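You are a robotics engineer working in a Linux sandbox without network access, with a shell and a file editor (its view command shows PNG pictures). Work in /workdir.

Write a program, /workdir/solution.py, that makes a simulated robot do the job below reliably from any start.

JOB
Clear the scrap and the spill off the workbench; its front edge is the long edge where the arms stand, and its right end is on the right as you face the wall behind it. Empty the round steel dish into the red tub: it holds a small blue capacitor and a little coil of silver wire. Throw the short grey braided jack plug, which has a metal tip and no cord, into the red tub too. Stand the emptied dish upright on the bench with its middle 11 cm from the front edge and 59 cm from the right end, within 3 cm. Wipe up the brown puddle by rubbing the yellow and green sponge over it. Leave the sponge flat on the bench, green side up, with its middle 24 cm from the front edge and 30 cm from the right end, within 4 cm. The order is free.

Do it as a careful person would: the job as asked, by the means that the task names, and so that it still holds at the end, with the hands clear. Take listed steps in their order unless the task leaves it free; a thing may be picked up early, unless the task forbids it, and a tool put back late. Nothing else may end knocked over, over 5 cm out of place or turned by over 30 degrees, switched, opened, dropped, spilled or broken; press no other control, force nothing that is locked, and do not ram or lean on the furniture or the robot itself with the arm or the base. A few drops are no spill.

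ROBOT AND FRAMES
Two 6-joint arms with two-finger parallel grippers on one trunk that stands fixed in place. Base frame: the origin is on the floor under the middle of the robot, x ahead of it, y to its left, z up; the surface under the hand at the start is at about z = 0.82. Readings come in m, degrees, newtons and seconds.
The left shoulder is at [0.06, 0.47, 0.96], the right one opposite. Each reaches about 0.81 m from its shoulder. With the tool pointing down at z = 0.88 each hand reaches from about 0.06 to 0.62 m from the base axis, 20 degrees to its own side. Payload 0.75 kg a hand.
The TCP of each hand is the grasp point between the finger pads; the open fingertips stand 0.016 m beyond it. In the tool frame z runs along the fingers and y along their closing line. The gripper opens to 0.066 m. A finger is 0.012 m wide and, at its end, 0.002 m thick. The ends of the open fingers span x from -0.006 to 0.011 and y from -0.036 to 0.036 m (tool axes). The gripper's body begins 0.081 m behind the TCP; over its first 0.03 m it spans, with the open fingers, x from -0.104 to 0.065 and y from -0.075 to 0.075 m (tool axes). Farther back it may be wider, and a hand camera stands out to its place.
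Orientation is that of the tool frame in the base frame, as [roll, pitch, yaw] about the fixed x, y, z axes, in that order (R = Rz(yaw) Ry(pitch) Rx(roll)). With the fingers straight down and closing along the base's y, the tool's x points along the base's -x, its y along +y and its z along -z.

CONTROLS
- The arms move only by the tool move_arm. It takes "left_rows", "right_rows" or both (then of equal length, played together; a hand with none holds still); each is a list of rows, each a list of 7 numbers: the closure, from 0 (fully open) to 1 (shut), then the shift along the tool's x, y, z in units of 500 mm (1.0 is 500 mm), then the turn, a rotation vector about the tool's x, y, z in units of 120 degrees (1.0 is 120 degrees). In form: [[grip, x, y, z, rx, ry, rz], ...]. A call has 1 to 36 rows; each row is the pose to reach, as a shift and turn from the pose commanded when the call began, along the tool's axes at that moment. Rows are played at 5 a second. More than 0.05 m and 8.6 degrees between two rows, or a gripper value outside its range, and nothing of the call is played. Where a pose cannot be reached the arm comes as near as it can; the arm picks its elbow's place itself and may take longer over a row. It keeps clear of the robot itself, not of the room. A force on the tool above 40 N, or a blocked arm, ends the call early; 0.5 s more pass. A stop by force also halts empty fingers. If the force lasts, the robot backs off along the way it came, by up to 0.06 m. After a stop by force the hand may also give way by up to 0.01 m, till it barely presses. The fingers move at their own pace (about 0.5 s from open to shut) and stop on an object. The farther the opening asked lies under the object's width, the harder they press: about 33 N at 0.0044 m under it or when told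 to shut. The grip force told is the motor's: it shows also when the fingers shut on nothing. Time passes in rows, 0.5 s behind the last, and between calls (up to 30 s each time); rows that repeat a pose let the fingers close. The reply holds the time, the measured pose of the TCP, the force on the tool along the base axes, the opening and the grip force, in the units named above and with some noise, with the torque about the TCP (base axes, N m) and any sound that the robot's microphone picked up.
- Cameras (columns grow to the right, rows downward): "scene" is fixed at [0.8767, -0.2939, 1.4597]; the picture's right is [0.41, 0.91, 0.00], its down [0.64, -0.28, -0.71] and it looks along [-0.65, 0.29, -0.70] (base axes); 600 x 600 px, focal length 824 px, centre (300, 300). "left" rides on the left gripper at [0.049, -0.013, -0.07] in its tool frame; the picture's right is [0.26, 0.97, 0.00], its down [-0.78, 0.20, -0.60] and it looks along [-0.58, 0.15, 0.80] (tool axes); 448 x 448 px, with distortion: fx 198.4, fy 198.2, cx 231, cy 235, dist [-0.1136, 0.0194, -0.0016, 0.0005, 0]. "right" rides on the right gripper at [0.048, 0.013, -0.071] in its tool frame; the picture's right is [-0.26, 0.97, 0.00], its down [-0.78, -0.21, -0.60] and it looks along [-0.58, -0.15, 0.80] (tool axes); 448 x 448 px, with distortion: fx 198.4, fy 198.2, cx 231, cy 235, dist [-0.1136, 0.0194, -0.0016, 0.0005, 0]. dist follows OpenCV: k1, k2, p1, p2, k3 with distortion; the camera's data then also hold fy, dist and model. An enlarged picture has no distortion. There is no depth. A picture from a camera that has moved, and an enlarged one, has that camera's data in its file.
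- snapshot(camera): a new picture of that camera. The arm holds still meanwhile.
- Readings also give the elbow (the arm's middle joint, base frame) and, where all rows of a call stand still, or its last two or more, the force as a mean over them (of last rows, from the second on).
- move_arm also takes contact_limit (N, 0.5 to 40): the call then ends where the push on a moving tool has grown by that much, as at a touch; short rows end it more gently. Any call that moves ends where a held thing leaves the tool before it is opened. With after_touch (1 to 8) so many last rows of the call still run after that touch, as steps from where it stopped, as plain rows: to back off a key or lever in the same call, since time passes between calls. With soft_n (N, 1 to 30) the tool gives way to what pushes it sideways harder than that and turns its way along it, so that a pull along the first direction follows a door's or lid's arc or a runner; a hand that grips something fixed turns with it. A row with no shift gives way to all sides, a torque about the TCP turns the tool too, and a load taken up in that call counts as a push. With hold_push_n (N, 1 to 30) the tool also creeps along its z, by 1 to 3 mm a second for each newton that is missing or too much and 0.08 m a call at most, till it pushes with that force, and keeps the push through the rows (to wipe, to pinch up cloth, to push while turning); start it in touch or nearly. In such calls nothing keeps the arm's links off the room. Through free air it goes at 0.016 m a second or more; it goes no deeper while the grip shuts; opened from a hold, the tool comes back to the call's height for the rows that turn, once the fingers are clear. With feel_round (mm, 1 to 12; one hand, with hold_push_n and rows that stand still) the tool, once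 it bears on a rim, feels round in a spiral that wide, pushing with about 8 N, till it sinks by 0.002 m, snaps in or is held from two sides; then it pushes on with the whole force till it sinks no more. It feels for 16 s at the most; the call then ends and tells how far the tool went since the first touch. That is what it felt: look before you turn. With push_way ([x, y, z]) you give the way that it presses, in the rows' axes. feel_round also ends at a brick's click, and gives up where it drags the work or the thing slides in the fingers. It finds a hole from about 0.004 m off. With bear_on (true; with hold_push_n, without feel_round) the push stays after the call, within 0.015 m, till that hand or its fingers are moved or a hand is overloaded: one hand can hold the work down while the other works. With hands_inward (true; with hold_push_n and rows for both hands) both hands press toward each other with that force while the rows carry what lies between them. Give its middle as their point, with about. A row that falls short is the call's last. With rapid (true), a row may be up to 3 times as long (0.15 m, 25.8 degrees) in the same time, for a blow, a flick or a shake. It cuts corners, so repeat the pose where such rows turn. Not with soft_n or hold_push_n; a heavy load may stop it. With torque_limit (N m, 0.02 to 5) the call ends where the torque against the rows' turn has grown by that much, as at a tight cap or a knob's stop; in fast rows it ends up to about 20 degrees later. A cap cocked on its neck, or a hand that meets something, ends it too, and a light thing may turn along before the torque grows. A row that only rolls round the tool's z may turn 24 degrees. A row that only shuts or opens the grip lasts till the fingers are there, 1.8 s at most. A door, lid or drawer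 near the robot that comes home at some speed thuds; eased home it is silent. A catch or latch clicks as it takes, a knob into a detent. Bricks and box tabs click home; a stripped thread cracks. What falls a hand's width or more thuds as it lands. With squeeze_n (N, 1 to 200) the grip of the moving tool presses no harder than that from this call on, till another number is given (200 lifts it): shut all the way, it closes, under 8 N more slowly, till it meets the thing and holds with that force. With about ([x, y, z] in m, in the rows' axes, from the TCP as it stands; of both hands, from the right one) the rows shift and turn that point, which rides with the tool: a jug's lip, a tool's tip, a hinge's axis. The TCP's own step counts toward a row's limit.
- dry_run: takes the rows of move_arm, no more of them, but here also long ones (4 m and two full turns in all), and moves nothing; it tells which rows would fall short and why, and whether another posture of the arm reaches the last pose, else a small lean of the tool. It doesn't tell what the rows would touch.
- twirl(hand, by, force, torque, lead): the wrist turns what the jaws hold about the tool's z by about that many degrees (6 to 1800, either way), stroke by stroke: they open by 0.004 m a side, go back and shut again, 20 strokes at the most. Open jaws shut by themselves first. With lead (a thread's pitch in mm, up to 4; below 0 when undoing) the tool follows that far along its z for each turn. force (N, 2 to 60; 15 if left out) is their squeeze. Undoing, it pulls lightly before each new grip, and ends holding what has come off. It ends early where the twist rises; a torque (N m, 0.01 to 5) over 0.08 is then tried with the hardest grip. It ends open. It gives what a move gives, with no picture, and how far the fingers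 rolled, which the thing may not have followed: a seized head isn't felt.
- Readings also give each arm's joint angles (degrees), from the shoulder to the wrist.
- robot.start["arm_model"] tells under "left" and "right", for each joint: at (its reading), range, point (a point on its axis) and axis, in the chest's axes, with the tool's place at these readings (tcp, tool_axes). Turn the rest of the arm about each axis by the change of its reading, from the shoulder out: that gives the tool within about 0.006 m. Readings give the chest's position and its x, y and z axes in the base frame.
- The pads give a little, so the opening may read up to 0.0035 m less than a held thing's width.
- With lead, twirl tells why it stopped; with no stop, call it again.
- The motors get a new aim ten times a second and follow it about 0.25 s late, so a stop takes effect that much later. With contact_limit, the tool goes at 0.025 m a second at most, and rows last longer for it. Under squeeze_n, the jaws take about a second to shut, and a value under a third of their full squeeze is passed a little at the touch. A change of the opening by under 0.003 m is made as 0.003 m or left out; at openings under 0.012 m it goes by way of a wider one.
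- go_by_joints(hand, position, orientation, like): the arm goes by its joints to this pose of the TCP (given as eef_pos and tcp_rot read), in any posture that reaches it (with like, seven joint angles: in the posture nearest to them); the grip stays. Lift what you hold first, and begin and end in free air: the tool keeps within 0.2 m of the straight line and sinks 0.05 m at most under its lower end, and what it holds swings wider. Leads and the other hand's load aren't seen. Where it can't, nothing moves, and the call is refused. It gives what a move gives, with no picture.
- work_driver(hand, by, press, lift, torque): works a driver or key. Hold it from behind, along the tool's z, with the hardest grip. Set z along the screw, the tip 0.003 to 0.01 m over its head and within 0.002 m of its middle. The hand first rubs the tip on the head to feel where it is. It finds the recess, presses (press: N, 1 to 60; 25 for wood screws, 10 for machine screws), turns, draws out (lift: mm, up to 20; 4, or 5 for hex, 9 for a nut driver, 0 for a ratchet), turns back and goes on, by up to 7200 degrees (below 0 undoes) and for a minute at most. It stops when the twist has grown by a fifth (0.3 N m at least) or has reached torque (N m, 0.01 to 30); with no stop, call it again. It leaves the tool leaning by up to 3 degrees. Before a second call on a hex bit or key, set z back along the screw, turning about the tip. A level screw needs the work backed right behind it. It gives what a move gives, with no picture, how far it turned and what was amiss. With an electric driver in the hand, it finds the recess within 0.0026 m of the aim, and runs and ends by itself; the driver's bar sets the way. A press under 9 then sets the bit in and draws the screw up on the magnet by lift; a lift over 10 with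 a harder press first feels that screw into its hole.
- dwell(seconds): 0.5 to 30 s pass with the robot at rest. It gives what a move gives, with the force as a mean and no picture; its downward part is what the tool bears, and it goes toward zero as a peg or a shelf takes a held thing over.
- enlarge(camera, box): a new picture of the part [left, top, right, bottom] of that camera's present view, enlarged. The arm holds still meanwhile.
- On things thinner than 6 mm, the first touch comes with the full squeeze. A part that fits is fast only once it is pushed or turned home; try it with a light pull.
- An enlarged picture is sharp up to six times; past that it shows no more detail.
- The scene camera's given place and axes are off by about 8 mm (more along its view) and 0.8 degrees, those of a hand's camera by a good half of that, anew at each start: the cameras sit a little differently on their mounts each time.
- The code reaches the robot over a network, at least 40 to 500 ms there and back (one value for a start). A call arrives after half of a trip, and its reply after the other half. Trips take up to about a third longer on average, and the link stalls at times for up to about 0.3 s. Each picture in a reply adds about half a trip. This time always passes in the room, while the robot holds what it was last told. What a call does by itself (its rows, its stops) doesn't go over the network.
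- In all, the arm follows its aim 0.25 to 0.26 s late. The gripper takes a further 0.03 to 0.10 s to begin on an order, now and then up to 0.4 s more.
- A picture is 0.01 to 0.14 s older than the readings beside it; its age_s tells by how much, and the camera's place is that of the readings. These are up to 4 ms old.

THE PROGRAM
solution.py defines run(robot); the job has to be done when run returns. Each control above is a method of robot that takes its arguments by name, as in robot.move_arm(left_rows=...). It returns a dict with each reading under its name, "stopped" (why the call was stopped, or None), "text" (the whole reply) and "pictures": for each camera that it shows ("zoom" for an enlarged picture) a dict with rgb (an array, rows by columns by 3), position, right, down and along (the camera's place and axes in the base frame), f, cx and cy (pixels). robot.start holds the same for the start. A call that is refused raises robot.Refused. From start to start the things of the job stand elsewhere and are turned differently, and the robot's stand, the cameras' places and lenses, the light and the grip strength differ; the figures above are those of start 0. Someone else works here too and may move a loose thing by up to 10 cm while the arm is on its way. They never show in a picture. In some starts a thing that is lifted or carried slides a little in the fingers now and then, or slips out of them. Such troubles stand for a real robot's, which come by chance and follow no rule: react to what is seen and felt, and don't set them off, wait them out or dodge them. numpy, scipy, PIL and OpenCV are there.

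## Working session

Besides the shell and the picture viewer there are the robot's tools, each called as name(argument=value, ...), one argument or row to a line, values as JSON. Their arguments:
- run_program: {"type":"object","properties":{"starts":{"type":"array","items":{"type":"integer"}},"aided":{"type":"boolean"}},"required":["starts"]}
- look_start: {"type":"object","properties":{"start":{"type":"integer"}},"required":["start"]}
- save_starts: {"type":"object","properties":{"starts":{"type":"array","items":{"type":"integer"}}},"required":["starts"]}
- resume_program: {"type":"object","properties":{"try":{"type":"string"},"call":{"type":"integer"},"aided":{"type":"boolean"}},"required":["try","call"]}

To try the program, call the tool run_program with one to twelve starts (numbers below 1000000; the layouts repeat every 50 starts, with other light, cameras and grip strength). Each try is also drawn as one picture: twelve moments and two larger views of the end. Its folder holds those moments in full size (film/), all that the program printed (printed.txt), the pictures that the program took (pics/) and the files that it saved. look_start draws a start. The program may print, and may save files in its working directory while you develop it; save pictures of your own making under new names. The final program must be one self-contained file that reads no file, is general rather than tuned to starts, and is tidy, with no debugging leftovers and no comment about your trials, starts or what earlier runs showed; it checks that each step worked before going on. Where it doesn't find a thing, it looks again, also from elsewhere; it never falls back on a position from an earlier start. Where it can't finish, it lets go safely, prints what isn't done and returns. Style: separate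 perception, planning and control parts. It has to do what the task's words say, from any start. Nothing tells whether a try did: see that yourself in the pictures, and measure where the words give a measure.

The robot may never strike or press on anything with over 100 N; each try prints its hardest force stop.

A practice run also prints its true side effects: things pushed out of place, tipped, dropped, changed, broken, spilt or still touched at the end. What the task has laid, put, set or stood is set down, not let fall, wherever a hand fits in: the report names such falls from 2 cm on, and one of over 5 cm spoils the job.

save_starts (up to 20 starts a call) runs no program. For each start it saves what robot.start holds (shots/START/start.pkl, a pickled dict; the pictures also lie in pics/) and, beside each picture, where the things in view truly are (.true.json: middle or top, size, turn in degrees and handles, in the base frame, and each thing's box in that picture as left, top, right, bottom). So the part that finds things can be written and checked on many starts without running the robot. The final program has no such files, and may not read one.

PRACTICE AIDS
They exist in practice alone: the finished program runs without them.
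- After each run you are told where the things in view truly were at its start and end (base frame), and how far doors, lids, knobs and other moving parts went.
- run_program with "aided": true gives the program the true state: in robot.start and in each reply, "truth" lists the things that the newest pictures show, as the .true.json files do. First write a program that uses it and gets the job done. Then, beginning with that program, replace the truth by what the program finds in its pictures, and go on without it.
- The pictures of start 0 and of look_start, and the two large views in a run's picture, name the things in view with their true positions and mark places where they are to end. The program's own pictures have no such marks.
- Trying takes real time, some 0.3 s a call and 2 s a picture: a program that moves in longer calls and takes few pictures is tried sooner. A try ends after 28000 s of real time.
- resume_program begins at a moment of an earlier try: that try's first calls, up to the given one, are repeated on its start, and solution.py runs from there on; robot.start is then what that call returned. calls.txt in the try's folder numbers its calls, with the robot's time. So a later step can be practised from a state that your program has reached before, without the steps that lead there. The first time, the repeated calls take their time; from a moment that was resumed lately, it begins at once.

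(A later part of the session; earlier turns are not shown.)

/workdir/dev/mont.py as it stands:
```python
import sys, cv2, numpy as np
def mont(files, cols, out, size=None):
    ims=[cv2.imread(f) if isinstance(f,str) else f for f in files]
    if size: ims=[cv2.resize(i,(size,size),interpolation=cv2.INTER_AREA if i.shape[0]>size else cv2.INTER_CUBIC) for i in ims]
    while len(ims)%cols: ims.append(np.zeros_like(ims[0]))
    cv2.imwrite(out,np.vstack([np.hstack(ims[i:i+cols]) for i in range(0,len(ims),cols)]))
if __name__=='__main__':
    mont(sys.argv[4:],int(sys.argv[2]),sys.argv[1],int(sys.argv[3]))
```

run_program(
  starts=[42,542,540,547,522,528,505,515,532,536],
)

```text
start 42: the program ran to its end; ended at 386 s after 167 calls; force stops 0; side effects: none; picture: runs/036_start42/film.png
truly, at the start (base frame, m): blue capacitor middle [0.447, -0.124, 0.83], turned -90.0 degrees; red battery recycling tub middle [0.435, 0.033, 0.847], turned 164.0 degrees; tinned wire coil middle [0.415, -0.13, 0.827], turned -90.0 degrees; braided jack plug middle [0.314, 0.201, 0.824], turned -112.0 degrees; steel dish middle [0.43, -0.13, 0.834], turned -90.0 degrees; workbench front strip top [0.315, 0.35, 0.82], turned -90.0 degrees; sponge middle [0.248, -0.217, 0.836]; microfibre cloth middle [0.318, -0.382, 0.823], its own corners [[0.225, -0.284, 0.823], [0.219, -0.47, 0.823], [0.405, -0.477, 0.823], [0.411, -0.291, 0.823]], 100% lying open; green filter board middle [0.55, -0.08, 0.826], turned -82.0 degrees; battery pack middle [0.555, 0.243, 0.829], turned -89.0 degrees; back cover middle [0.56, 0.234, 0.824], turned -89.0 degrees; small hex driver middle [0.643, 0.078, 0.826], turned -154.0 degrees; bench cleaner bottle middle [0.5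, -0.47, 0.932], turned -90.0 degrees; precision screwdriver middle [0.635, 0.134, 0.825], turned -131.0 degrees; flux pen middle [0.592, -0.183, 0.826], turned 0.0 degrees; flux pen's cap middle [0.592, -0.231, 0.826], turned 0.0 degrees
truly, at the end (base frame, m): blue capacitor middle [0.416, 0.045, 0.828], turned -142.0 degrees; red battery recycling tub middle [0.435, 0.033, 0.847], turned 164.0 degrees; tinned wire coil middle [0.451, 0.054, 0.825], turned -134.0 degrees; braided jack plug middle [0.444, 0.028, 0.826], turned -64.0 degrees; steel dish middle [0.302, 0.049, 0.834], turned -82.0 degrees; sponge middle [0.433, -0.24, 0.836]; bench cleaner bottle trigger middle [0.5, -0.439, 1.0], turned to -0.0 degrees (shut 0.0, open 20.0); microfibre cloth middle [0.318, -0.382, 0.823], its own corners [[0.225, -0.284, 0.823], [0.219, -0.47, 0.823], [0.405, -0.477, 0.823], [0.411, -0.291, 0.823]], 100% lying open; bench cleaner bottle middle [0.5, -0.47, 0.932], turned -90.0 degrees; white battery wire middle [0.532, 0.316, 0.842]; black battery wire middle [0.534, 0.316, 0.843]; open radio middle [0.56, 0.406, 0.845], turned -90.0 degrees; flux brush middle [0.531, -0.37, 0.828], turned -10.0 degrees; battery pack middle [0.555, 0.243, 0.829], turned -89.0 degrees; back cover middle [0.56, 0.234, 0.824], turned -89.0 degrees
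truly, parts that move: bench cleaner bottle trigger turns from 0 (shut) to 20 (open) degrees: -0 at the start, -0 to -0 on the way, -0 at the end
Done.

start 542: the program ran to its end; ended at 382 s after 131 calls; force stops 0; side effects: none; picture: runs/036_start542/film.png
truly, at the start (base frame, m): blue capacitor middle [0.447, -0.124, 0.83], turned -90.0 degrees; red battery recycling tub middle [0.435, 0.033, 0.847], turned 164.0 degrees; tinned wire coil middle [0.415, -0.13, 0.827], turned -90.0 degrees; braided jack plug middle [0.314, 0.201, 0.824], turned -112.0 degrees; steel dish middle [0.43, -0.13, 0.834], turned -90.0 degrees; workbench front strip top [0.315, 0.35, 0.82], turned -90.0 degrees; sponge middle [0.248, -0.217, 0.836]; bench cleaner bottle trigger middle [0.5, -0.439, 1.0], turned to -0.0 degrees (shut 0.0, open 20.0); microfibre cloth middle [0.318, -0.382, 0.823], its own corners [[0.225, -0.285, 0.823], [0.219, -0.47, 0.823], [0.405, -0.477, 0.823], [0.411, -0.291, 0.823]], 100% lying open; green filter board middle [0.55, -0.08, 0.826], turned -82.0 degrees; flux pen's cap middle [0.592, -0.231, 0.826], turned 0.0 degrees; flux pen middle [0.592, -0.184, 0.826], turned 0.0 degrees; bench cleaner bottle middle [0.5, -0.47, 0.932], turned -90.0 degrees; flux brush middle [0.531, -0.37, 0.828], turned -10.0 degrees; soldering iron middle [0.686, -0.25, 0.9], turned 0.0 degrees; solder reel middle [0.678, -0.167, 0.834], turned -90.0 degrees
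truly, at the end (base frame, m): blue capacitor middle [0.424, 0.069, 0.828], turned -40.0 degrees; red battery recycling tub middle [0.435, 0.033, 0.847], turned 164.0 degrees; tinned wire coil middle [0.404, 0.025, 0.825], turned -42.0 degrees; braided jack plug middle [0.446, 0.029, 0.826], turned -68.0 degrees; steel dish middle [0.3, 0.045, 0.834], turned -75.0 degrees; sponge middle [0.433, -0.241, 0.836]; bench cleaner bottle trigger middle [0.5, -0.439, 1.0], turned to -0.0 degrees (shut 0.0, open 20.0); microfibre cloth middle [0.318, -0.382, 0.823], its own corners [[0.225, -0.285, 0.823], [0.219, -0.47, 0.823], [0.405, -0.477, 0.823], [0.411, -0.291, 0.823]], 100% lying open; bench cleaner bottle middle [0.5, -0.47, 0.932], turned -90.0 degrees; white battery wire middle [0.532, 0.316, 0.842]; black battery wire middle [0.534, 0.316, 0.843]; open radio middle [0.56, 0.406, 0.845], turned -90.0 degrees; flux brush middle [0.531, -0.37, 0.828], turned -10.0 degrees; battery pack middle [0.556, 0.242, 0.829], turned -89.0 degrees; back cover middle [0.56, 0.234, 0.824], turned -89.0 degrees
truly, parts that move: bench cleaner bottle trigger turns from 0 (shut) to 20 (open) degrees: -0 at the start, -0 to -0 on the way, -0 at the end; soldering station switch turns from -12 (shut) to 12 (open) degrees: -12 at the start, -12 to -12 on the way, -12 at the end; clear screw box lid turns from 0 (shut) to 175 (open) degrees: 95 at the start, 95 to 95 on the way, 95 at the end
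Done.

start 540: the program ran to its end; ended at 378 s after 134 calls; force stops 0; side effects: none; picture: runs/036_start540/film.png
truly, at the start (base frame, m): blue capacitor middle [0.447, -0.074, 0.83], turned -90.0 degrees; red battery recycling tub middle [0.434, 0.127, 0.847], turned 29.0 degrees; tinned wire coil middle [0.415, -0.08, 0.827], turned -90.0 degrees; braided jack plug middle [0.246, 0.205, 0.824], turned 67.0 degrees; steel dish middle [0.43, -0.08, 0.834], turned -90.0 degrees; workbench front strip top [0.315, 0.4, 0.82], turned -90.0 degrees; sponge middle [0.31, -0.163, 0.836]; microfibre cloth middle [0.318, -0.332, 0.823], its own corners [[0.225, -0.235, 0.823], [0.219, -0.42, 0.823], [0.405, -0.427, 0.823], [0.411, -0.241, 0.823]], 100% lying open; bench cleaner bottle trigger middle [0.5, -0.389, 1.0], turned to -0.0 degrees (shut 0.0, open 20.0); green filter board middle [0.55, -0.03, 0.826], turned -82.0 degrees; flux pen middle [0.592, -0.134, 0.826], turned 0.0 degrees; flux pen's cap middle [0.592, -0.181, 0.826], turned 0.0 degrees; soldering iron middle [0.686, -0.2, 0.9], turned 0.0 degrees; flux brush middle [0.531, -0.32, 0.828], turned -10.0 degrees; bench cleaner bottle middle [0.5, -0.42, 0.932], turned -90.0 degrees; small hex driver middle [0.643, 0.128, 0.826], turned -154.0 degrees
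truly, at the end (base frame, m): blue capacitor middle [0.436, 0.147, 0.828], turned 23.0 degrees; red battery recycling tub middle [0.434, 0.127, 0.847], turned 29.0 degrees; tinned wire coil middle [0.406, 0.143, 0.829], turned 11.0 degrees; braided jack plug middle [0.434, 0.124, 0.826], turned 108.0 degrees; steel dish middle [0.301, 0.1, 0.834], turned 8.0 degrees; sponge middle [0.424, -0.191, 0.836]; bench cleaner bottle trigger middle [0.5, -0.389, 1.0], turned to -0.0 degrees (shut 0.0, open 20.0); bench cleaner bottle middle [0.5, -0.42, 0.932], turned -90.0 degrees; microfibre cloth middle [0.318, -0.332, 0.823], its own corners [[0.225, -0.235, 0.823], [0.219, -0.42, 0.823], [0.405, -0.427, 0.823], [0.411, -0.241, 0.823]], 100% lying open; black battery wire middle [0.534, 0.366, 0.843]; open radio middle [0.56, 0.456, 0.845], turned -90.0 degrees; flux brush middle [0.531, -0.32, 0.828], turned -10.0 degrees; battery pack middle [0.556, 0.292, 0.829], turned -89.0 degrees; back cover middle [0.56, 0.284, 0.824], turned -89.0 degrees; silicone work mat middle [0.618, 0.392, 0.822], turned -87.0 degrees
truly, parts that move: bench cleaner bottle trigger turns from 0 (shut) to 20 (open) degrees: -0 at the start, -0 to -0 on the way, -0 at the end; soldering station switch turns from -12 (shut) to 12 (open) degrees: -12 at the start, -12 to -12 on the way, -12 at the end
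Done.

start 547: the program ran to its end; ended at 1450 s after 622 calls; force stops 0; side effects: none; picture: runs/036_start547/film.png
truly, at the start (base frame, m): blue capacitor middle [0.447, -0.124, 0.83], turned -90.0 degrees; red battery recycling tub middle [0.429, 0.001, 0.847], turned 150.0 degrees; tinned wire coil middle [0.415, -0.13, 0.827], turned -90.0 degrees; braided jack plug middle [0.428, 0.251, 0.824], turned 158.0 degrees; steel dish middle [0.43, -0.13, 0.834], turned -90.0 degrees; workbench front strip top [0.315, 0.35, 0.82], turned -90.0 degrees; sponge middle [0.306, -0.22, 0.836]; microfibre cloth middle [0.318, -0.382, 0.823], its own corners [[0.225, -0.284, 0.823], [0.219, -0.47, 0.823], [0.405, -0.477, 0.823], [0.411, -0.291, 0.823]], 100% lying open; bench cleaner bottle trigger middle [0.5, -0.439, 1.0], turned to -0.0 degrees (shut 0.0, open 20.0); green filter board middle [0.55, -0.08, 0.826], turned -82.0 degrees; flux pen middle [0.592, -0.183, 0.826], turned 0.0 degrees; flux pen's cap middle [0.592, -0.231, 0.826], turned 0.0 degrees; bench cleaner bottle middle [0.5, -0.47, 0.932], turned -90.0 degrees; flux brush middle [0.531, -0.37, 0.828], turned -10.0 degrees; battery pack middle [0.555, 0.243, 0.829], turned -89.0 degrees; soldering iron middle [0.686, -0.25, 0.9], turned 0.0 degrees
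truly, at the end (base frame, m): blue capacitor middle [0.419, -0.029, 0.828], turned 130.0 degrees; red battery recycling tub middle [0.429, 0.001, 0.847], turned 150.0 degrees; tinned wire coil middle [0.416, 0.029, 0.825], turned 147.0 degrees; braided jack plug middle [0.437, -0.009, 0.826], turned -179.0 degrees; steel dish middle [0.3, 0.046, 0.834], turned -110.0 degrees; workbench front strip top [0.315, 0.35, 0.82], turned -90.0 degrees; sponge middle [0.43, -0.241, 0.836]; bench cleaner bottle trigger middle [0.5, -0.439, 1.0], turned to -0.0 degrees (shut 0.0, open 20.0); microfibre cloth middle [0.318, -0.382, 0.823], its own corners [[0.225, -0.284, 0.823], [0.219, -0.47, 0.823], [0.405, -0.477, 0.823], [0.411, -0.291, 0.823]], 100% lying open; bench cleaner bottle middle [0.5, -0.47, 0.932], turned -90.0 degrees; white battery wire middle [0.532, 0.316, 0.842]; black battery wire middle [0.534, 0.316, 0.843]; open radio middle [0.56, 0.406, 0.845], turned -90.0 degrees; flux brush middle [0.531, -0.37, 0.828], turned -10.0 degrees; battery pack middle [0.555, 0.243, 0.829], turned -89.0 degrees; back cover middle [0.56, 0.234, 0.824], turned -89.0 degrees
truly, parts that move: bench cleaner bottle trigger turns from 0 (shut) to 20 (open) degrees: -0 at the start, -0 to -0 on the way, -0 at the end; clear screw box lid turns from 0 (shut) to 175 (open) degrees: 95 at the start, 95 to 95 on the way, 95 at the end
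empty_dish: the tub is out of sight
empty_dish: the tub is out of sight
empty_dish: the tub is out of sight
gather_capacitor: the capacitor is out of sight
gather_capacitor: the capacitor is out of sight
gather_capacitor: the capacitor is out of sight
gather_coil: the tub is out of sight
gather_coil: the tub is out of sight
Done.

start 522: the program ran to its end; ended at 383 s after 135 calls; force stops 0; side effects: none; picture: runs/036_start522/film.png
truly, at the start (base frame, m): blue capacitor middle [0.447, -0.124, 0.83], turned -90.0 degrees; red battery recycling tub middle [0.423, -0.03, 0.847], turned 179.0 degrees; tinned wire coil middle [0.415, -0.13, 0.827], turned -90.0 degrees; braided jack plug middle [0.409, 0.182, 0.824], turned 10.0 degrees; steel dish middle [0.43, -0.13, 0.834], turned -90.0 degrees; workbench front strip top [0.315, 0.35, 0.82], turned -90.0 degrees; sponge middle [0.353, -0.241, 0.836]; bench cleaner bottle trigger middle [0.5, -0.439, 1.0], turned to -0.0 degrees (shut 0.0, open 20.0); microfibre cloth middle [0.318, -0.382, 0.823], its own corners [[0.225, -0.285, 0.823], [0.219, -0.47, 0.823], [0.405, -0.477, 0.823], [0.411, -0.291, 0.823]], 100% lying open; green filter board middle [0.55, -0.08, 0.826], turned -82.0 degrees; flux pen's cap middle [0.592, -0.231, 0.826], turned 0.0 degrees; flux pen middle [0.592, -0.184, 0.826], turned 0.0 degrees; bench cleaner bottle middle [0.5, -0.47, 0.932], turned -90.0 degrees; soldering iron middle [0.686, -0.25, 0.9], turned 0.0 degrees; flux brush middle [0.531, -0.37, 0.828], turned -10.0 degrees; battery pack middle [0.556, 0.242, 0.829], turned -89.0 degrees
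truly, at the end (base frame, m): blue capacitor middle [0.419, -0.025, 0.838], turned -174.0 degrees; red battery recycling tub middle [0.423, -0.03, 0.847], turned 179.0 degrees; tinned wire coil middle [0.445, 0.007, 0.829], turned -3.0 degrees; braided jack plug middle [0.435, -0.055, 0.826], turned -53.0 degrees; steel dish middle [0.295, 0.047, 0.834], turned -25.0 degrees; workbench front strip top [0.315, 0.35, 0.82], turned -90.0 degrees; sponge middle [0.428, -0.241, 0.836]; bench cleaner bottle trigger middle [0.5, -0.439, 1.0], turned to -0.0 degrees (shut 0.0, open 20.0); microfibre cloth middle [0.318, -0.382, 0.823], its own corners [[0.225, -0.285, 0.823], [0.219, -0.47, 0.823], [0.405, -0.477, 0.823], [0.411, -0.291, 0.823]], 100% lying open; bench cleaner bottle middle [0.5, -0.47, 0.932], turned -90.0 degrees; flux brush middle [0.531, -0.37, 0.828], turned -10.0 degrees
truly, parts that move: bench cleaner bottle trigger turns from 0 (shut) to 20 (open) degrees: -0 at the start, -0 to -0 on the way, -0 at the end
Done.

start 528: the program ran to its end; ended at 335 s after 137 calls; force stops 0; side effects: none; picture: runs/036_start528/film.png
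truly, at the start (base frame, m): blue capacitor middle [0.447, -0.074, 0.83], turned -90.0 degrees; red battery recycling tub middle [0.425, 0.056, 0.847], turned -95.0 degrees; tinned wire coil middle [0.415, -0.08, 0.827], turned -90.0 degrees; braided jack plug middle [0.32, 0.274, 0.824], turned 82.0 degrees; steel dish middle [0.43, -0.08, 0.834], turned -90.0 degrees; workbench front strip top [0.315, 0.4, 0.82], turned -90.0 degrees; sponge middle [0.334, -0.176, 0.836]; microfibre cloth middle [0.318, -0.332, 0.823], its own corners [[0.225, -0.234, 0.823], [0.219, -0.42, 0.823], [0.405, -0.427, 0.823], [0.411, -0.241, 0.823]], 100% lying open; bench cleaner bottle trigger middle [0.5, -0.389, 1.0], turned to -0.0 degrees (shut 0.0, open 20.0); green filter board middle [0.55, -0.03, 0.826], turned -82.0 degrees; flux pen middle [0.592, -0.133, 0.826], turned 0.0 degrees; flux pen's cap middle [0.592, -0.181, 0.826], turned 0.0 degrees; bench cleaner bottle middle [0.5, -0.42, 0.932], turned -90.0 degrees; flux brush middle [0.531, -0.32, 0.828], turned -10.0 degrees; soldering iron middle [0.686, -0.2, 0.9], turned 0.0 degrees; solder reel middle [0.678, -0.117, 0.834], turned -90.0 degrees
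truly, at the end (base frame, m): blue capacitor middle [0.439, 0.038, 0.836], turned 41.0 degrees; red battery recycling tub middle [0.425, 0.056, 0.847], turned -95.0 degrees; tinned wire coil middle [0.457, 0.055, 0.83], turned -97.0 degrees; braided jack plug middle [0.43, 0.043, 0.826], turned 136.0 degrees; steel dish middle [0.301, 0.095, 0.834], turned -91.0 degrees; sponge middle [0.427, -0.192, 0.836]; bench cleaner bottle trigger middle [0.5, -0.389, 1.0], turned to -0.0 degrees (shut 0.0, open 20.0); microfibre cloth middle [0.318, -0.332, 0.823], its own corners [[0.225, -0.234, 0.823], [0.219, -0.42, 0.823], [0.405, -0.427, 0.823], [0.411, -0.241, 0.823]], 100% lying open; bench cleaner bottle middle [0.5, -0.42, 0.932], turned -90.0 degrees; open radio middle [0.56, 0.456, 0.845], turned -90.0 degrees; flux brush middle [0.531, -0.32, 0.828], turned -10.0 degrees; battery pack middle [0.555, 0.293, 0.829], turned -89.0 degrees; back cover middle [0.56, 0.284, 0.824], turned -89.0 degrees; silicone work mat middle [0.618, 0.392, 0.822], turned -87.0 degrees
truly, parts that move: bench cleaner bottle trigger turns from 0 (shut) to 20 (open) degrees: -0 at the start, -0 to -0 on the way, -0 at the end
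Done.

start 505: the program ran to its end; ended at 317 s after 145 calls; force stops 0; side effects: none; picture: runs/036_start505/film.png
truly, at the start (base frame, m): blue capacitor middle [0.447, -0.024, 0.83], turned -90.0 degrees; red battery recycling tub middle [0.42, 0.13, 0.847], turned -90.0 degrees; tinned wire coil middle [0.415, -0.03, 0.827], turned -90.0 degrees; braided jack plug middle [0.31, 0.132, 0.824], turned 7.0 degrees; steel dish middle [0.43, -0.03, 0.834], turned -90.0 degrees; workbench front strip top [0.315, 0.45, 0.82], turned -90.0 degrees; sponge middle [0.278, -0.11, 0.836]; microfibre cloth middle [0.318, -0.282, 0.823], its own corners [[0.225, -0.184, 0.823], [0.219, -0.37, 0.823], [0.405, -0.377, 0.823], [0.411, -0.191, 0.823]], 100% lying open; bench cleaner bottle middle [0.5, -0.37, 0.932], turned -90.0 degrees; flux brush middle [0.531, -0.27, 0.828], turned -10.0 degrees; flux pen's cap middle [0.592, -0.131, 0.826], turned 0.0 degrees; green filter board middle [0.55, 0.02, 0.826], turned -82.0 degrees; flux pen middle [0.592, -0.083, 0.826], turned 0.0 degrees; soldering iron middle [0.686, -0.15, 0.9], turned 0.0 degrees; battery pack middle [0.555, 0.343, 0.829], turned -89.0 degrees; back cover middle [0.56, 0.334, 0.824], turned -89.0 degrees
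truly, at the end (base frame, m): blue capacitor middle [0.442, 0.15, 0.828], turned -168.0 degrees; red battery recycling tub middle [0.42, 0.13, 0.847], turned -90.0 degrees; tinned wire coil middle [0.414, 0.157, 0.825], turned 72.0 degrees; braided jack plug middle [0.417, 0.133, 0.826], turned -43.0 degrees; steel dish middle [0.299, 0.148, 0.834], turned -72.0 degrees; sponge middle [0.43, -0.14, 0.836]; bench cleaner bottle trigger middle [0.5, -0.339, 1.0], turned to -0.0 degrees (shut 0.0, open 20.0); bench cleaner bottle middle [0.5, -0.37, 0.932], turned -90.0 degrees; microfibre cloth middle [0.318, -0.282, 0.823], its own corners [[0.225, -0.184, 0.823], [0.219, -0.37, 0.823], [0.405, -0.377, 0.823], [0.411, -0.191, 0.823]], 100% lying open; battery pack middle [0.555, 0.343, 0.829], turned -89.0 degrees; back cover middle [0.56, 0.334, 0.824], turned -89.0 degrees; flux brush middle [0.531, -0.27, 0.828], turned -10.0 degrees; silicone work mat middle [0.618, 0.442, 0.822], turned -87.0 degrees
truly, parts that move: bench cleaner bottle trigger turns from 0 (shut) to 20 (open) degrees: -0 at the start, -0 to -0 on the way, -0 at the end
Done.

start 515: the program ran to its end; ended at 318 s after 133 calls; force stops 0; side effects: none; picture: runs/036_start515/film.png
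truly, at the start (base frame, m): blue capacitor middle [0.447, -0.074, 0.83], turned -90.0 degrees; red battery recycling tub middle [0.424, 0.068, 0.847], turned 122.0 degrees; tinned wire coil middle [0.415, -0.08, 0.827], turned -90.0 degrees; braided jack plug middle [0.353, 0.274, 0.824], turned 116.0 degrees; steel dish middle [0.43, -0.08, 0.834], turned -90.0 degrees; workbench front strip top [0.315, 0.4, 0.82], turned -90.0 degrees; sponge middle [0.273, -0.173, 0.836]; microfibre cloth middle [0.318, -0.332, 0.823], its own corners [[0.225, -0.235, 0.823], [0.219, -0.42, 0.823], [0.405, -0.427, 0.823], [0.411, -0.241, 0.823]], 100% lying open; bench cleaner bottle trigger middle [0.5, -0.389, 1.0], turned to -0.0 degrees (shut 0.0, open 20.0); green filter board middle [0.55, -0.03, 0.826], turned -82.0 degrees; flux pen's cap middle [0.592, -0.181, 0.826], turned 0.0 degrees; flux pen middle [0.592, -0.134, 0.826], turned 0.0 degrees; bench cleaner bottle middle [0.5, -0.42, 0.932], turned -90.0 degrees; flux brush middle [0.531, -0.32, 0.828], turned -10.0 degrees; soldering iron middle [0.686, -0.2, 0.9], turned 0.0 degrees; solder reel middle [0.678, -0.117, 0.834], turned -90.0 degrees
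truly, at the end (base frame, m): blue capacitor middle [0.398, 0.062, 0.828], turned -81.0 degrees; red battery recycling tub middle [0.424, 0.068, 0.847], turned 122.0 degrees; tinned wire coil middle [0.44, 0.103, 0.825], turned 44.0 degrees; braided jack plug middle [0.44, 0.051, 0.826], turned 20.0 degrees; steel dish middle [0.304, 0.1, 0.834], turned -166.0 degrees; workbench front strip top [0.315, 0.4, 0.82], turned -90.0 degrees; sponge middle [0.418, -0.192, 0.836]; bench cleaner bottle trigger middle [0.5, -0.389, 1.0], turned to -0.0 degrees (shut 0.0, open 20.0); microfibre cloth middle [0.318, -0.332, 0.823], its own corners [[0.225, -0.235, 0.823], [0.219, -0.42, 0.823], [0.405, -0.427, 0.823], [0.411, -0.241, 0.823]], 100% lying open; bench cleaner bottle middle [0.5, -0.42, 0.932], turned -90.0 degrees; white battery wire middle [0.532, 0.366, 0.842]; black battery wire middle [0.534, 0.366, 0.843]; open radio middle [0.56, 0.456, 0.845], turned -90.0 degrees; flux brush middle [0.531, -0.32, 0.828], turned -10.0 degrees; battery pack middle [0.556, 0.292, 0.829], turned -89.0 degrees; back cover middle [0.56, 0.284, 0.824], turned -89.0 degrees
truly, parts that move: bench cleaner bottle trigger turns from 0 (shut) to 20 (open) degrees: -0 at the start, -0 to -0 on the way, -0 at the end
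Done.

start 532: the program ran to its end; ended at 363 s after 137 calls; force stops 0; side effects: none; picture: runs/036_start532/film.png
truly, at the start (base frame, m): blue capacitor middle [0.447, -0.074, 0.83], turned -90.0 degrees; red battery recycling tub middle [0.426, 0.107, 0.847], turned -170.0 degrees; tinned wire coil middle [0.415, -0.08, 0.827], turned -90.0 degrees; braided jack plug middle [0.369, 0.18, 0.824], turned -166.0 degrees; steel dish middle [0.43, -0.08, 0.834], turned -90.0 degrees; workbench front strip top [0.315, 0.4, 0.82], turned -90.0 degrees; sponge middle [0.294, -0.173, 0.836]; microfibre cloth middle [0.318, -0.332, 0.823], its own corners [[0.225, -0.234, 0.823], [0.219, -0.42, 0.823], [0.405, -0.427, 0.823], [0.411, -0.241, 0.823]], 100% lying open; bench cleaner bottle trigger middle [0.5, -0.389, 1.0], turned to -0.0 degrees (shut 0.0, open 20.0); green filter board middle [0.55, -0.03, 0.826], turned -82.0 degrees; bench cleaner bottle middle [0.5, -0.42, 0.932], turned -90.0 degrees; battery pack middle [0.555, 0.293, 0.829], turned -89.0 degrees; flux pen's cap middle [0.592, -0.181, 0.826], turned 0.0 degrees; back cover middle [0.56, 0.284, 0.824], turned -89.0 degrees; flux pen middle [0.592, -0.133, 0.826], turned 0.0 degrees; flux brush middle [0.531, -0.32, 0.828], turned -10.0 degrees
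truly, at the end (base frame, m): blue capacitor middle [0.541, 0.096, 0.838], turned 175.0 degrees; red battery recycling tub middle [0.513, 0.089, 0.847], turned -164.0 degrees; tinned wire coil middle [0.491, 0.057, 0.825], turned -137.0 degrees; braided jack plug middle [0.519, 0.085, 0.826], turned 138.0 degrees; steel dish middle [0.302, 0.102, 0.834], turned -160.0 degrees; sponge middle [0.429, -0.187, 0.836]; bench cleaner bottle trigger middle [0.5, -0.389, 1.0], turned to -0.0 degrees (shut 0.0, open 20.0); microfibre cloth middle [0.318, -0.332, 0.823], its own corners [[0.225, -0.234, 0.823], [0.219, -0.42, 0.823], [0.405, -0.427, 0.823], [0.411, -0.241, 0.823]], 100% lying open; bench cleaner bottle middle [0.5, -0.42, 0.932], turned -90.0 degrees; white battery wire middle [0.532, 0.366, 0.842]; black battery wire middle [0.534, 0.366, 0.843]; open radio middle [0.56, 0.456, 0.845], turned -90.0 degrees; flux brush middle [0.531, -0.32, 0.828], turned -10.0 degrees; battery pack middle [0.555, 0.293, 0.829], turned -89.0 degrees; back cover middle [0.56, 0.284, 0.824], turned -89.0 degrees; silicone work mat middle [0.618, 0.392, 0.822], turned -87.0 degrees
truly, parts that move: bench cleaner bottle trigger turns from 0 (shut) to 20 (open) degrees: -0 at the start, -0 to -0 on the way, -0 at the end; soldering station switch turns from -12 (shut) to 12 (open) degrees: -12 at the start, -12 to -12 on the way, -12 at the end
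Done.

start 536: the program ran to its end; ended at 303 s after 134 calls; force stops 0; side effects: none; picture: runs/036_start536/film.png
truly, at the start (base frame, m): blue capacitor middle [0.447, -0.024, 0.83], turned -90.0 degrees; red battery recycling tub middle [0.4, 0.109, 0.847], turned -177.0 degrees; tinned wire coil middle [0.415, -0.03, 0.827], turned -90.0 degrees; braided jack plug middle [0.332, 0.291, 0.824], turned 122.0 degrees; steel dish middle [0.43, -0.03, 0.834], turned -90.0 degrees; workbench front strip top [0.315, 0.45, 0.82], turned -90.0 degrees; sponge middle [0.295, -0.109, 0.836]; microfibre cloth middle [0.318, -0.282, 0.823], its own corners [[0.225, -0.185, 0.823], [0.219, -0.37, 0.823], [0.405, -0.377, 0.823], [0.411, -0.191, 0.823]], 100% lying open; green filter board middle [0.55, 0.02, 0.826], turned -82.0 degrees; battery pack middle [0.556, 0.342, 0.829], turned -89.0 degrees; bench cleaner bottle middle [0.5, -0.37, 0.932], turned -90.0 degrees; back cover middle [0.56, 0.334, 0.824], turned -89.0 degrees; flux pen middle [0.592, -0.084, 0.826], turned 0.0 degrees; flux pen's cap middle [0.592, -0.131, 0.826], turned 0.0 degrees; small hex driver middle [0.643, 0.178, 0.826], turned -154.0 degrees; flux brush middle [0.531, -0.27, 0.828], turned -10.0 degrees
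truly, at the end (base frame, m): blue capacitor middle [0.375, 0.143, 0.828], turned -156.0 degrees; red battery recycling tub middle [0.401, 0.109, 0.847], turned -177.0 degrees; tinned wire coil middle [0.396, 0.138, 0.828], turned 161.0 degrees; braided jack plug middle [0.401, 0.109, 0.826], turned 103.0 degrees; steel dish middle [0.297, 0.149, 0.834], turned -44.0 degrees; workbench front strip top [0.315, 0.45, 0.82], turned -90.0 degrees; sponge middle [0.427, -0.141, 0.836]; bench cleaner bottle trigger middle [0.5, -0.339, 1.0], turned to -0.0 degrees (shut 0.0, open 20.0); bench cleaner bottle middle [0.5, -0.37, 0.932], turned -90.0 degrees; microfibre cloth middle [0.318, -0.282, 0.823], its own corners [[0.225, -0.185, 0.823], [0.219, -0.37, 0.823], [0.405, -0.377, 0.823], [0.411, -0.191, 0.823]], 100% lying open; open radio middle [0.56, 0.506, 0.845], turned -90.0 degrees; battery pack middle [0.556, 0.342, 0.829], turned -89.0 degrees; back cover middle [0.56, 0.334, 0.824], turned -89.0 degrees; flux brush middle [0.531, -0.27, 0.828], turned -10.0 degrees; silicone work mat middle [0.618, 0.442, 0.822], turned -87.0 degrees
truly, parts that move: bench cleaner bottle trigger turns from 0 (shut) to 20 (open) degrees: -0 at the start, -0 to -0 on the way, -0 at the end
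Done.
```

View /workdir/runs/036_start547/film.png

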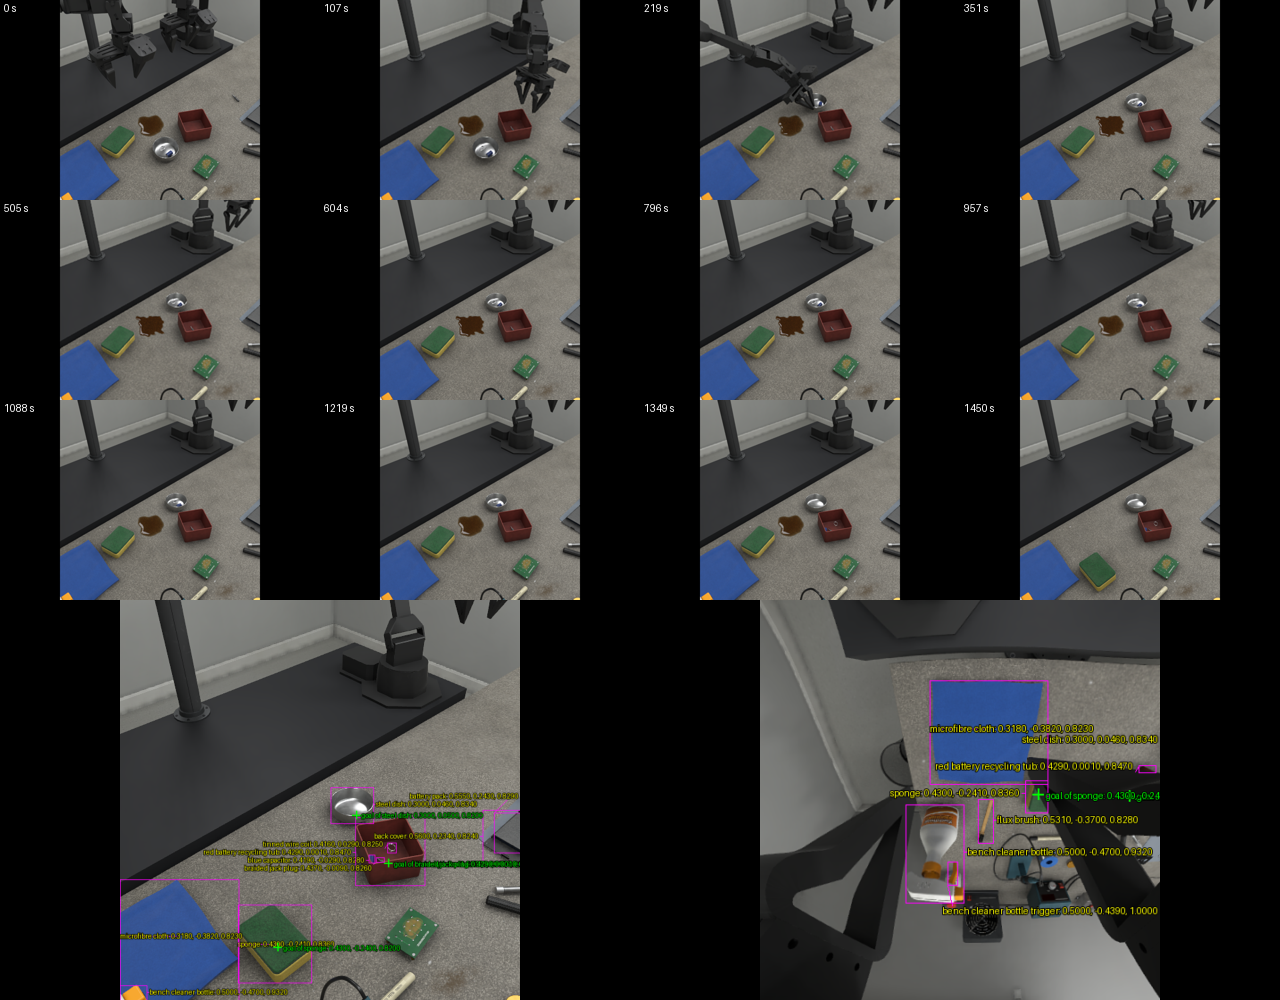

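```bash
cd /workdir; ls runs/036_start547/pics | grep png | sed 's/.png//; s/_/ /' | awk '{printf "%s%s ",$1,substr($2,1,1)}'; echo; sed -n 1,214p src/15_things.py
```

```text
000l 000r 000s 003r 005r 008r 012l 014l 017s 018s 019s 020z 021s 022s 023z 027l 030l 035l 041l 042l 052l 054l 055z 060s 061z 062s 063s 064z 068r 070r 075r 078r 082r 083s 084z 086r 090r 101s 102z 103s 104s 105z 109r 111r 113r 117r 121r 122s 123z 125r 130r 139s 140z 141s 142s 143z 146r 150r 153r 156r 160r 161s 162z 164r 167r 176s 177z 180l 182l 183z 186l 188l 189z 192s 193z 194z 195z 196z 197z 198z 200r 202r 204r 207r 212l 214l 215z 219s 220s 221z 222z 223z 226l 228l 233l 234s 235z 240s 241z 244l 246l 247z 249l 251l 252z 256s 257z 258z 261l 263l 266s 267s 268z 269z 272l 274l 280l 281s 282z 288s 289z 292l 294l 295z 297l 299l 300z 304s 305z 306z 309l 311l 314s 315s 316z 317z 320l 322l 326l 327s 328z 334s 335z 338l 340l 341z 343l 345l 346z 349s 350z 351z 352z 353z 354z 355z 357r 359r 361r 363r 369l 371l 376r 378r 383l 386l 388l 390l 392s 393s 394z 397r 399r 401r 404r 407r 408s 409z 411r 414r 424s 425z 428l 430l 431z 433l 435l 436z 439s 440z 441z 442z 443z 444z 445z 447r 449r 451r 453r 458l 460l 466r 468r 473l 475l 477l 479l 481s 482s 483z 486r 488r 492r 495r 498r 499s 500z 502r 505r 515s 516z 519l 521l 522z 524l 526l 527z 530s 531z 532z 533z 534z 535z 536z 538r 540r 542r 544r 549l 551l 557r 559r 564l 566l 568l 570l 572s 573s 574z 577r 579r 581r 584r 587r 588s 589z 590r 594r 596r 598r 600r 603r 604r 607r 617l 619l 620z 623s 624z 625s 627r 631r 635r 641r 648r 652r 660s 661z 

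# ---------------------------------------------------------------- perception: the things

def search_grid(near, radius, step=0.001):
    return Grid(*WORK_AREA, step) if near is None else Grid.around(near, radius, step)


def long_way(xy, view):
    """The heading of a lying rod that covers these places in a view: the way in which they seem to spread most."""
    sight = at_height(xy.mean(0)) - view.pose.p
    foreshortening = np.eye(2) - np.outer(sight[:2], sight[:2]) / (sight @ sight)
    spreads, ways = np.linalg.eig(np.cov(xy.T) @ foreshortening)
    return bearing(ways[:, spreads.real.argmax()].real)


def likeliest(ranked, near, radius):
    """The things of the pairs (doubt, thing) that lie within the radius, the least doubtful first."""
    things = [thing for _, thing in sorted(ranked, key=lambda pair: pair[0])]
    return [thing for thing in things if near is None or distance(thing.xy, near) < radius]


def beyond_outline(view, thing, points):
    """How far points on the plane of a thing's top lie outside the thing's outline."""
    shape, eye = thing.shape, view.pose.p
    angles = np.arange(0, 360, 1.5)
    normals = heading(thing.yaw + angles)
    halves = np.array([shape.length, shape.width]) / 2 - shape.corner
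    top = normals @ thing.xy + np.abs(heading(angles)) @ halves + shape.corner
    shrink = (eye[2] - BENCH_Z - shape.height) / (eye[2] - BENCH_Z - 0.0015)
    foot = normals @ eye[:2] + shrink * (top - normals @ eye[:2])
    return (points[:, :2] @ normals.T - np.maximum(top, foot)).max(1)


def find_prisms(view, shape, body, top, near, radius):
    """The prisms whose outline fits a blob of the mask body and whose top shows the mask top, the best first."""
    grid = search_grid(near, radius + 0.11)
    seen, body, top, black = view.plan(grid, shape.height, body, top, view.black)
    open_view = grown(seen & ~grown(grown(black > 0.5, -6), 8), -1)
    ranked = []
    for blob in blobs(grown(grown(seen & (blur(body, 0.8) > 0.5), 3), -3), 0.3e6 * shape.length * shape.width)[:4]:
        contours = cv2.findContours(blob.astype(np.uint8), cv2.RETR_EXTERNAL, cv2.CHAIN_APPROX_NONE)[0]
        cells = max(contours, key=len)[::2, 0, ::-1]
        points = grid.place(cells[open_view[tuple(cells.T)]])
        if len(points) < 40:
            continue
        middle = grid.place(np.argwhere(blob).mean(0))
        sharpness = max(0.001, view.pixel_size(at_height(middle)))

        def misfit(x):
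            return np.r_[beyond_outline(view, Thing(shape, x[:2], x[2]), points) - x[3], 2 * x[3]]

        lean = (middle - view.pose.p[:2]) * shape.height / (view.pose.p[2] - BENCH_Z - shape.height)
        fits = [least_squares(misfit, [*(middle + lean / 2), yaw, 0], x_scale=[0.001, 0.001, 1, 0.001], loss="cauchy",
                              f_scale=1.5 * sharpness, max_nfev=25, bounds=([-9, -9, -900, -0.003], [9, 9, 900, 0.003]))
                for yaw in range(0, 90 if shape.length == shape.width else 180, 22)]
        fit = min(fits, key=lambda fit: fit.cost)
        thing = Thing(shape, fit.x[:2], fit.x[2] % 180)
        on_outline = np.abs(fit.fun) < 0.0008 + sharpness
        face = (thing.outside(grid.points()) < -0.003) & open_view
        score = on_outline.sum() * 2 * grid.step / (shape.length + shape.width)
        if face.sum() > 500 and top[face].mean() > 0.88 and on_outline.mean() > 0.6 and score > 0.6:
            ranked.append((-score, thing))
    return likeliest(ranked, near, radius)


def find_tubs(view, near=None, radius=0.15):
    red = view.colour("red")
    return find_prisms(view, TUB, red, red | view.black, near, radius)


def find_sponges(view, near=None, radius=0.15):
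    """Sponges that lie green side up."""
    return find_prisms(view, SPONGE, view.colour("yellow to green"), view.colour("green"), near, radius)


def sharpest_rim(view, xy):
    """The place close to xy at which a dish has the sharpest edge along its rim."""
    places = xy + np.moveaxis(np.mgrid[-6:7, -6:7], 0, -1).reshape(-1, 2) * 0.0003
    rings = np.array([(DISH.corner + gap) * heading(np.arange(0, 360, 4.0)) for gap in (-0.0013, 0, 0.0013)])
    uv = view.project(at_height(places[:, None, None] + rings, DISH.height))
    inner, middle, outer = np.moveaxis(sample(view.light, uv), 1, 0)
    shown = view.shows(uv[:, 1])
    edge = np.tanh((np.abs(inner - middle) + np.abs(outer - middle)) / 0.5) * shown
    return places[np.argmax(edge.sum(1) / np.maximum(shown.sum(1), 30))]


def find_dishes(view, near=None, radius=0.15):
    """Upright dishes, the likeliest first: a round, pale rim about a colourless inside with light and shade."""
    grid = search_grid(near, radius + 0.05)
    seen, light, chroma, black = view.plan(grid, DISH.height, view.light, view.chroma, view.black)
    usable = grown(seen, -2)
    dx, dy = np.gradient(blur(light, 0.9))
    slope = (dx + 1j * dy) ** 2
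    edge = slope / (np.abs(slope) + 0.03 ** 2)
    size = int(DISH.corner / grid.step) + 4
    offsets = np.add.outer(np.arange(-size, size + 1), 1j * np.arange(-size, size + 1))
    ring = np.exp(-0.5 * ((np.abs(offsets) - DISH.corner / grid.step) / 1.2) ** 2)
    radial = ring / ring.sum() * np.exp(2j * np.angle(offsets))
    inside = np.abs(offsets) < DISH.corner / grid.step - 3

    def gather(image, kernel):
        return cv2.filter2D(np.float32(image * usable), -1, np.float32(kernel), borderType=cv2.BORDER_CONSTANT)

    def mean(image, kernel):
        return gather(image, kernel) / np.maximum(gather(1, kernel), 1)

    shown, smooth = gather(1, ring / ring.sum()), blur(light, 1.5)
    score = (gather(edge.real, radial.real) + gather(edge.imag, radial.imag)) / np.maximum(shown, 0.6)
    score *= (1 - mean(chroma > 0.2, ring)) * (1 - mean(light < -0.6, ring) / 2) * (shown > 0.4)
    gleam, variance = mean(smooth > 0.15, inside), mean(smooth ** 2, inside) - mean(smooth, inside) ** 2
    score *= (mean((chroma > 0.2) | (black > 0.5), inside) < 0.36) & (gleam > 0.1) & (gleam < 0.65) & (variance > 0.04)
    ranked = []
    for peak in blobs(grown(score > 0.3, 10), 1):
        xy = grid.place(np.unravel_index((score * peak).argmax(), score.shape))
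        ranked.append((-score[peak].max(), Thing(DISH, sharpest_rim(view, xy))))
    return likeliest(ranked, near, radius)


# How a dish that is held by its wall usually gives way, and how much that varies: a shift (outward, along
# the wall, upward) and a turn about these axes.
USUAL_SAG = np.array([0, 0, -0.001, 0, -9, 0])
SAG_SPREAD = np.array([0.0015, 0.0001, 0.004, 9, 8, 5])


def sagged(grip, sag=USUAL_SAG):
    """The tool's pose in the dish's frame once the dish has given way about the pinched part of its wall."""
    wall = Pose(np.r_[DISH.corner * heading(bearing(grip.p)), 0.022], turn(UP, bearing(grip.p)))
    return wall @ Pose(sag[..., :3], turn(sag[..., 3:], 1.0)).inverse() @ wall.inverse() @ grip


def find_sag(view, tool, grip, last):
    """How the dish that was taken with this grip has given way, by its rim; the last sag if no rim shows."""
    down, right = np.gradient(blur(view.light, 0.7))
    slope = (right + 1j * down) ** 2
    edge = slope / (np.abs(slope) + 0.06 ** 2) * ~view.fingers
    rim = np.c_[DISH.corner * heading(np.arange(0, 360, 4.0)), np.full(90, DISH.height)]
    random = np.random.default_rng(0)
    sags = last + SAG_SPREAD * random.normal(size=(3000, 6)) * random.uniform(0.2, 1.8, (3000, 1))
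    for sigma, scatter in ((3, 0.35), (2, 0.25), (1.5, 0.15), (1, 0.1), (0.7, 0.05), (0.7, 0)):
        dishes = tool @ sagged(grip, sags).inverse()
        uv = view.project(dishes @ rim)
        tangent = (np.roll(uv, 1, -2) - np.roll(uv, -1, -2)) @ (1, 1j)
        along = sample(blur(edge.real, sigma), uv) + 1j * sample(blur(edge.imag, sigma), uv)
        over_rim = ((view.pose.p - dishes.p) * dishes.R[..., 2]).sum(-1) - DISH.height
        score = -(along * np.conj(tangent / np.abs(tangent)) ** 2).real.mean(-1) * np.clip(over_rim / 0.01, 0, 1)
        score = score * (1 + sigma / 4) - 0.012 * (((sags - last) / SAG_SPREAD) ** 2).sum(1)
        best = sags[np.argsort(-score)[:60]]
        sags = np.r_[best, np.repeat(best, 16, axis=0) + scatter * SAG_SPREAD * random.normal(size=(960, 6))]
    return best[0] if score.max() > 0.22 else last


def strays(view, grid, height):
    """Small things that lie alone on the bench, as (Thing with its measured size, contrast, gleam, chroma)."""
    seen, light, chroma, black = view.plan(grid, height, view.light, view.chroma, view.black)
    per_mm = 0.001 / grid.step
    large = blobs(grown((chroma > 0.2) | (black > 0.5), -int(2 * per_mm)), 350 * per_mm ** 2)
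    usable = seen & ~grown(np.any(large, axis=0), int(4 * per_mm)) if large else seen
    ground = masked_blur(light, usable, 5 * per_mm)
    detail = blur(np.abs(blur(light, 0.7 * per_mm) - blur(light, 2 * per_mm)), 3 * per_mm)
    speckled = detail > 0.5 * np.median(detail[usable]) if usable.any() else usable
    for _ in range(2):
        oddness = np.sqrt(blur((blur(light, 0.5 * per_mm) - ground) ** 2 * usable, 1.3 * per_mm))
        usual = np.median(oddness[usable]) if usable.any() else 1.0
        odd = usable & (oddness > 0.045 + 1.7 * usual)
        ground = masked_blur(light, usable & ~grown(odd, int(per_mm)), 6 * per_mm)
    found = []
    for blob in blobs(grown(grown(odd, int(2 * per_mm)), -int(2 * per_mm)), 50 * per_mm ** 2):
        cells = np.argwhere(blob)
        if len(cells) > 1100 * per_mm ** 2:
            continue
        points = grid.place(cells)
        weights = np.minimum(oddness[blob], 0.3)
        axes = np.linalg.eigh(np.cov(points.T, aweights=weights))[1].T[::-1]
        low, high = np.percentile(points @ axes.T, [1, 99], axis=0)
        middle = [(low[0] + high[0]) / 2, np.average(points @ axes[1], weights=weights)] @ axes
        thing = Thing(Shape(*(high - low), 0.0, 2 * height), middle, bearing(axes[0]))
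        margin = 12 * int(per_mm)
        window = tuple(slice(max(a - margin, 0), b + margin) for a, b in zip(cells.min(0), cells.max(0)))
        around = grown(blob[window], 7 * int(per_mm)) & ~grown(blob[window], 2 * int(per_mm))
        if (usable & ~odd & speckled & (np.abs(ground) < 0.55))[window][around].mean() > 0.72:
            gleam = np.percentile((light - ground)[blob], 90)
            found.append((thing, oddness[blob].mean(), gleam, np.median(chroma[blob])))
    return found


def find_plugs(view, near=None, radius=0.15):
    """Grey things of the plug's size that lie alone on the bench, the likeliest first.

    Blur and shadow add to the width, a slanting view adds some of the height, and from afar the tip may not show.
    """
    fine = near is not None and view.pixel_size(at_height(near)) < 0.0008
    grid = search_grid(near, radius + 0.04, 0.0005 if fine else 0.001)
    ranked = []
    for thing, contrast, _, chroma in strays(view, grid, PLUG.height / 2):
        sight = thing.pose.R.T @ (view.pose.p - thing.pose.p)
        length, width = (thing.shape.length, thing.shape.width) - 0.005 * np.abs(sight[:2] / sight[2])
        shortest = max(0.042 - 14 * view.pixel_size(thing.pose.p), 0.024)
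        if shortest < length < 0.053 and 0.008 < width < min(length / 1.9, 0.024) and contrast > 0.14 and chroma < 0.13:
            ranked.append((np.hypot(length - 0.045, width - 0.013), Thing(PLUG, thing.xy, thing.yaw)))
    return likeliest(ranked, near, radius)


def find_capacitors(view, near=None, radius=0.15, floor=0.0):
    """Blue things of the capacitor's size that lie at this height over the bench."""
    grid = search_grid(near, radius + 0.02)
    seen, blue = view.plan(grid, floor + CAPACITOR.height / 2, view.colour("blue"))
    ranked = []
    for blob in blobs(grown(grown(seen & (blue > 0.5), 2), -2), 70):
        points = grid.place(np.argwhere(blob))
        if len(points) < 700:
            ranked.append((abs(len(points) - 250), Thing(CAPACITOR, points.mean(0), long_way(points, view))))
    return likeliest(ranked, near, radius)
```

```bash
cd /workdir; P=runs/036_start547/pics; python3 dev/mont.py /tmp/m3.png 4 448 $P/082_right.png $P/083_scene.png $P/084_zoom.png $P/121_right.png $P/122_scene.png $P/588_scene.png $P/589_zoom.png $P/215_zoom.png $P/223_zoom.png $P/226_left.png $P/233_left.png $P/235_zoom.png
```

```text
(no output)
```

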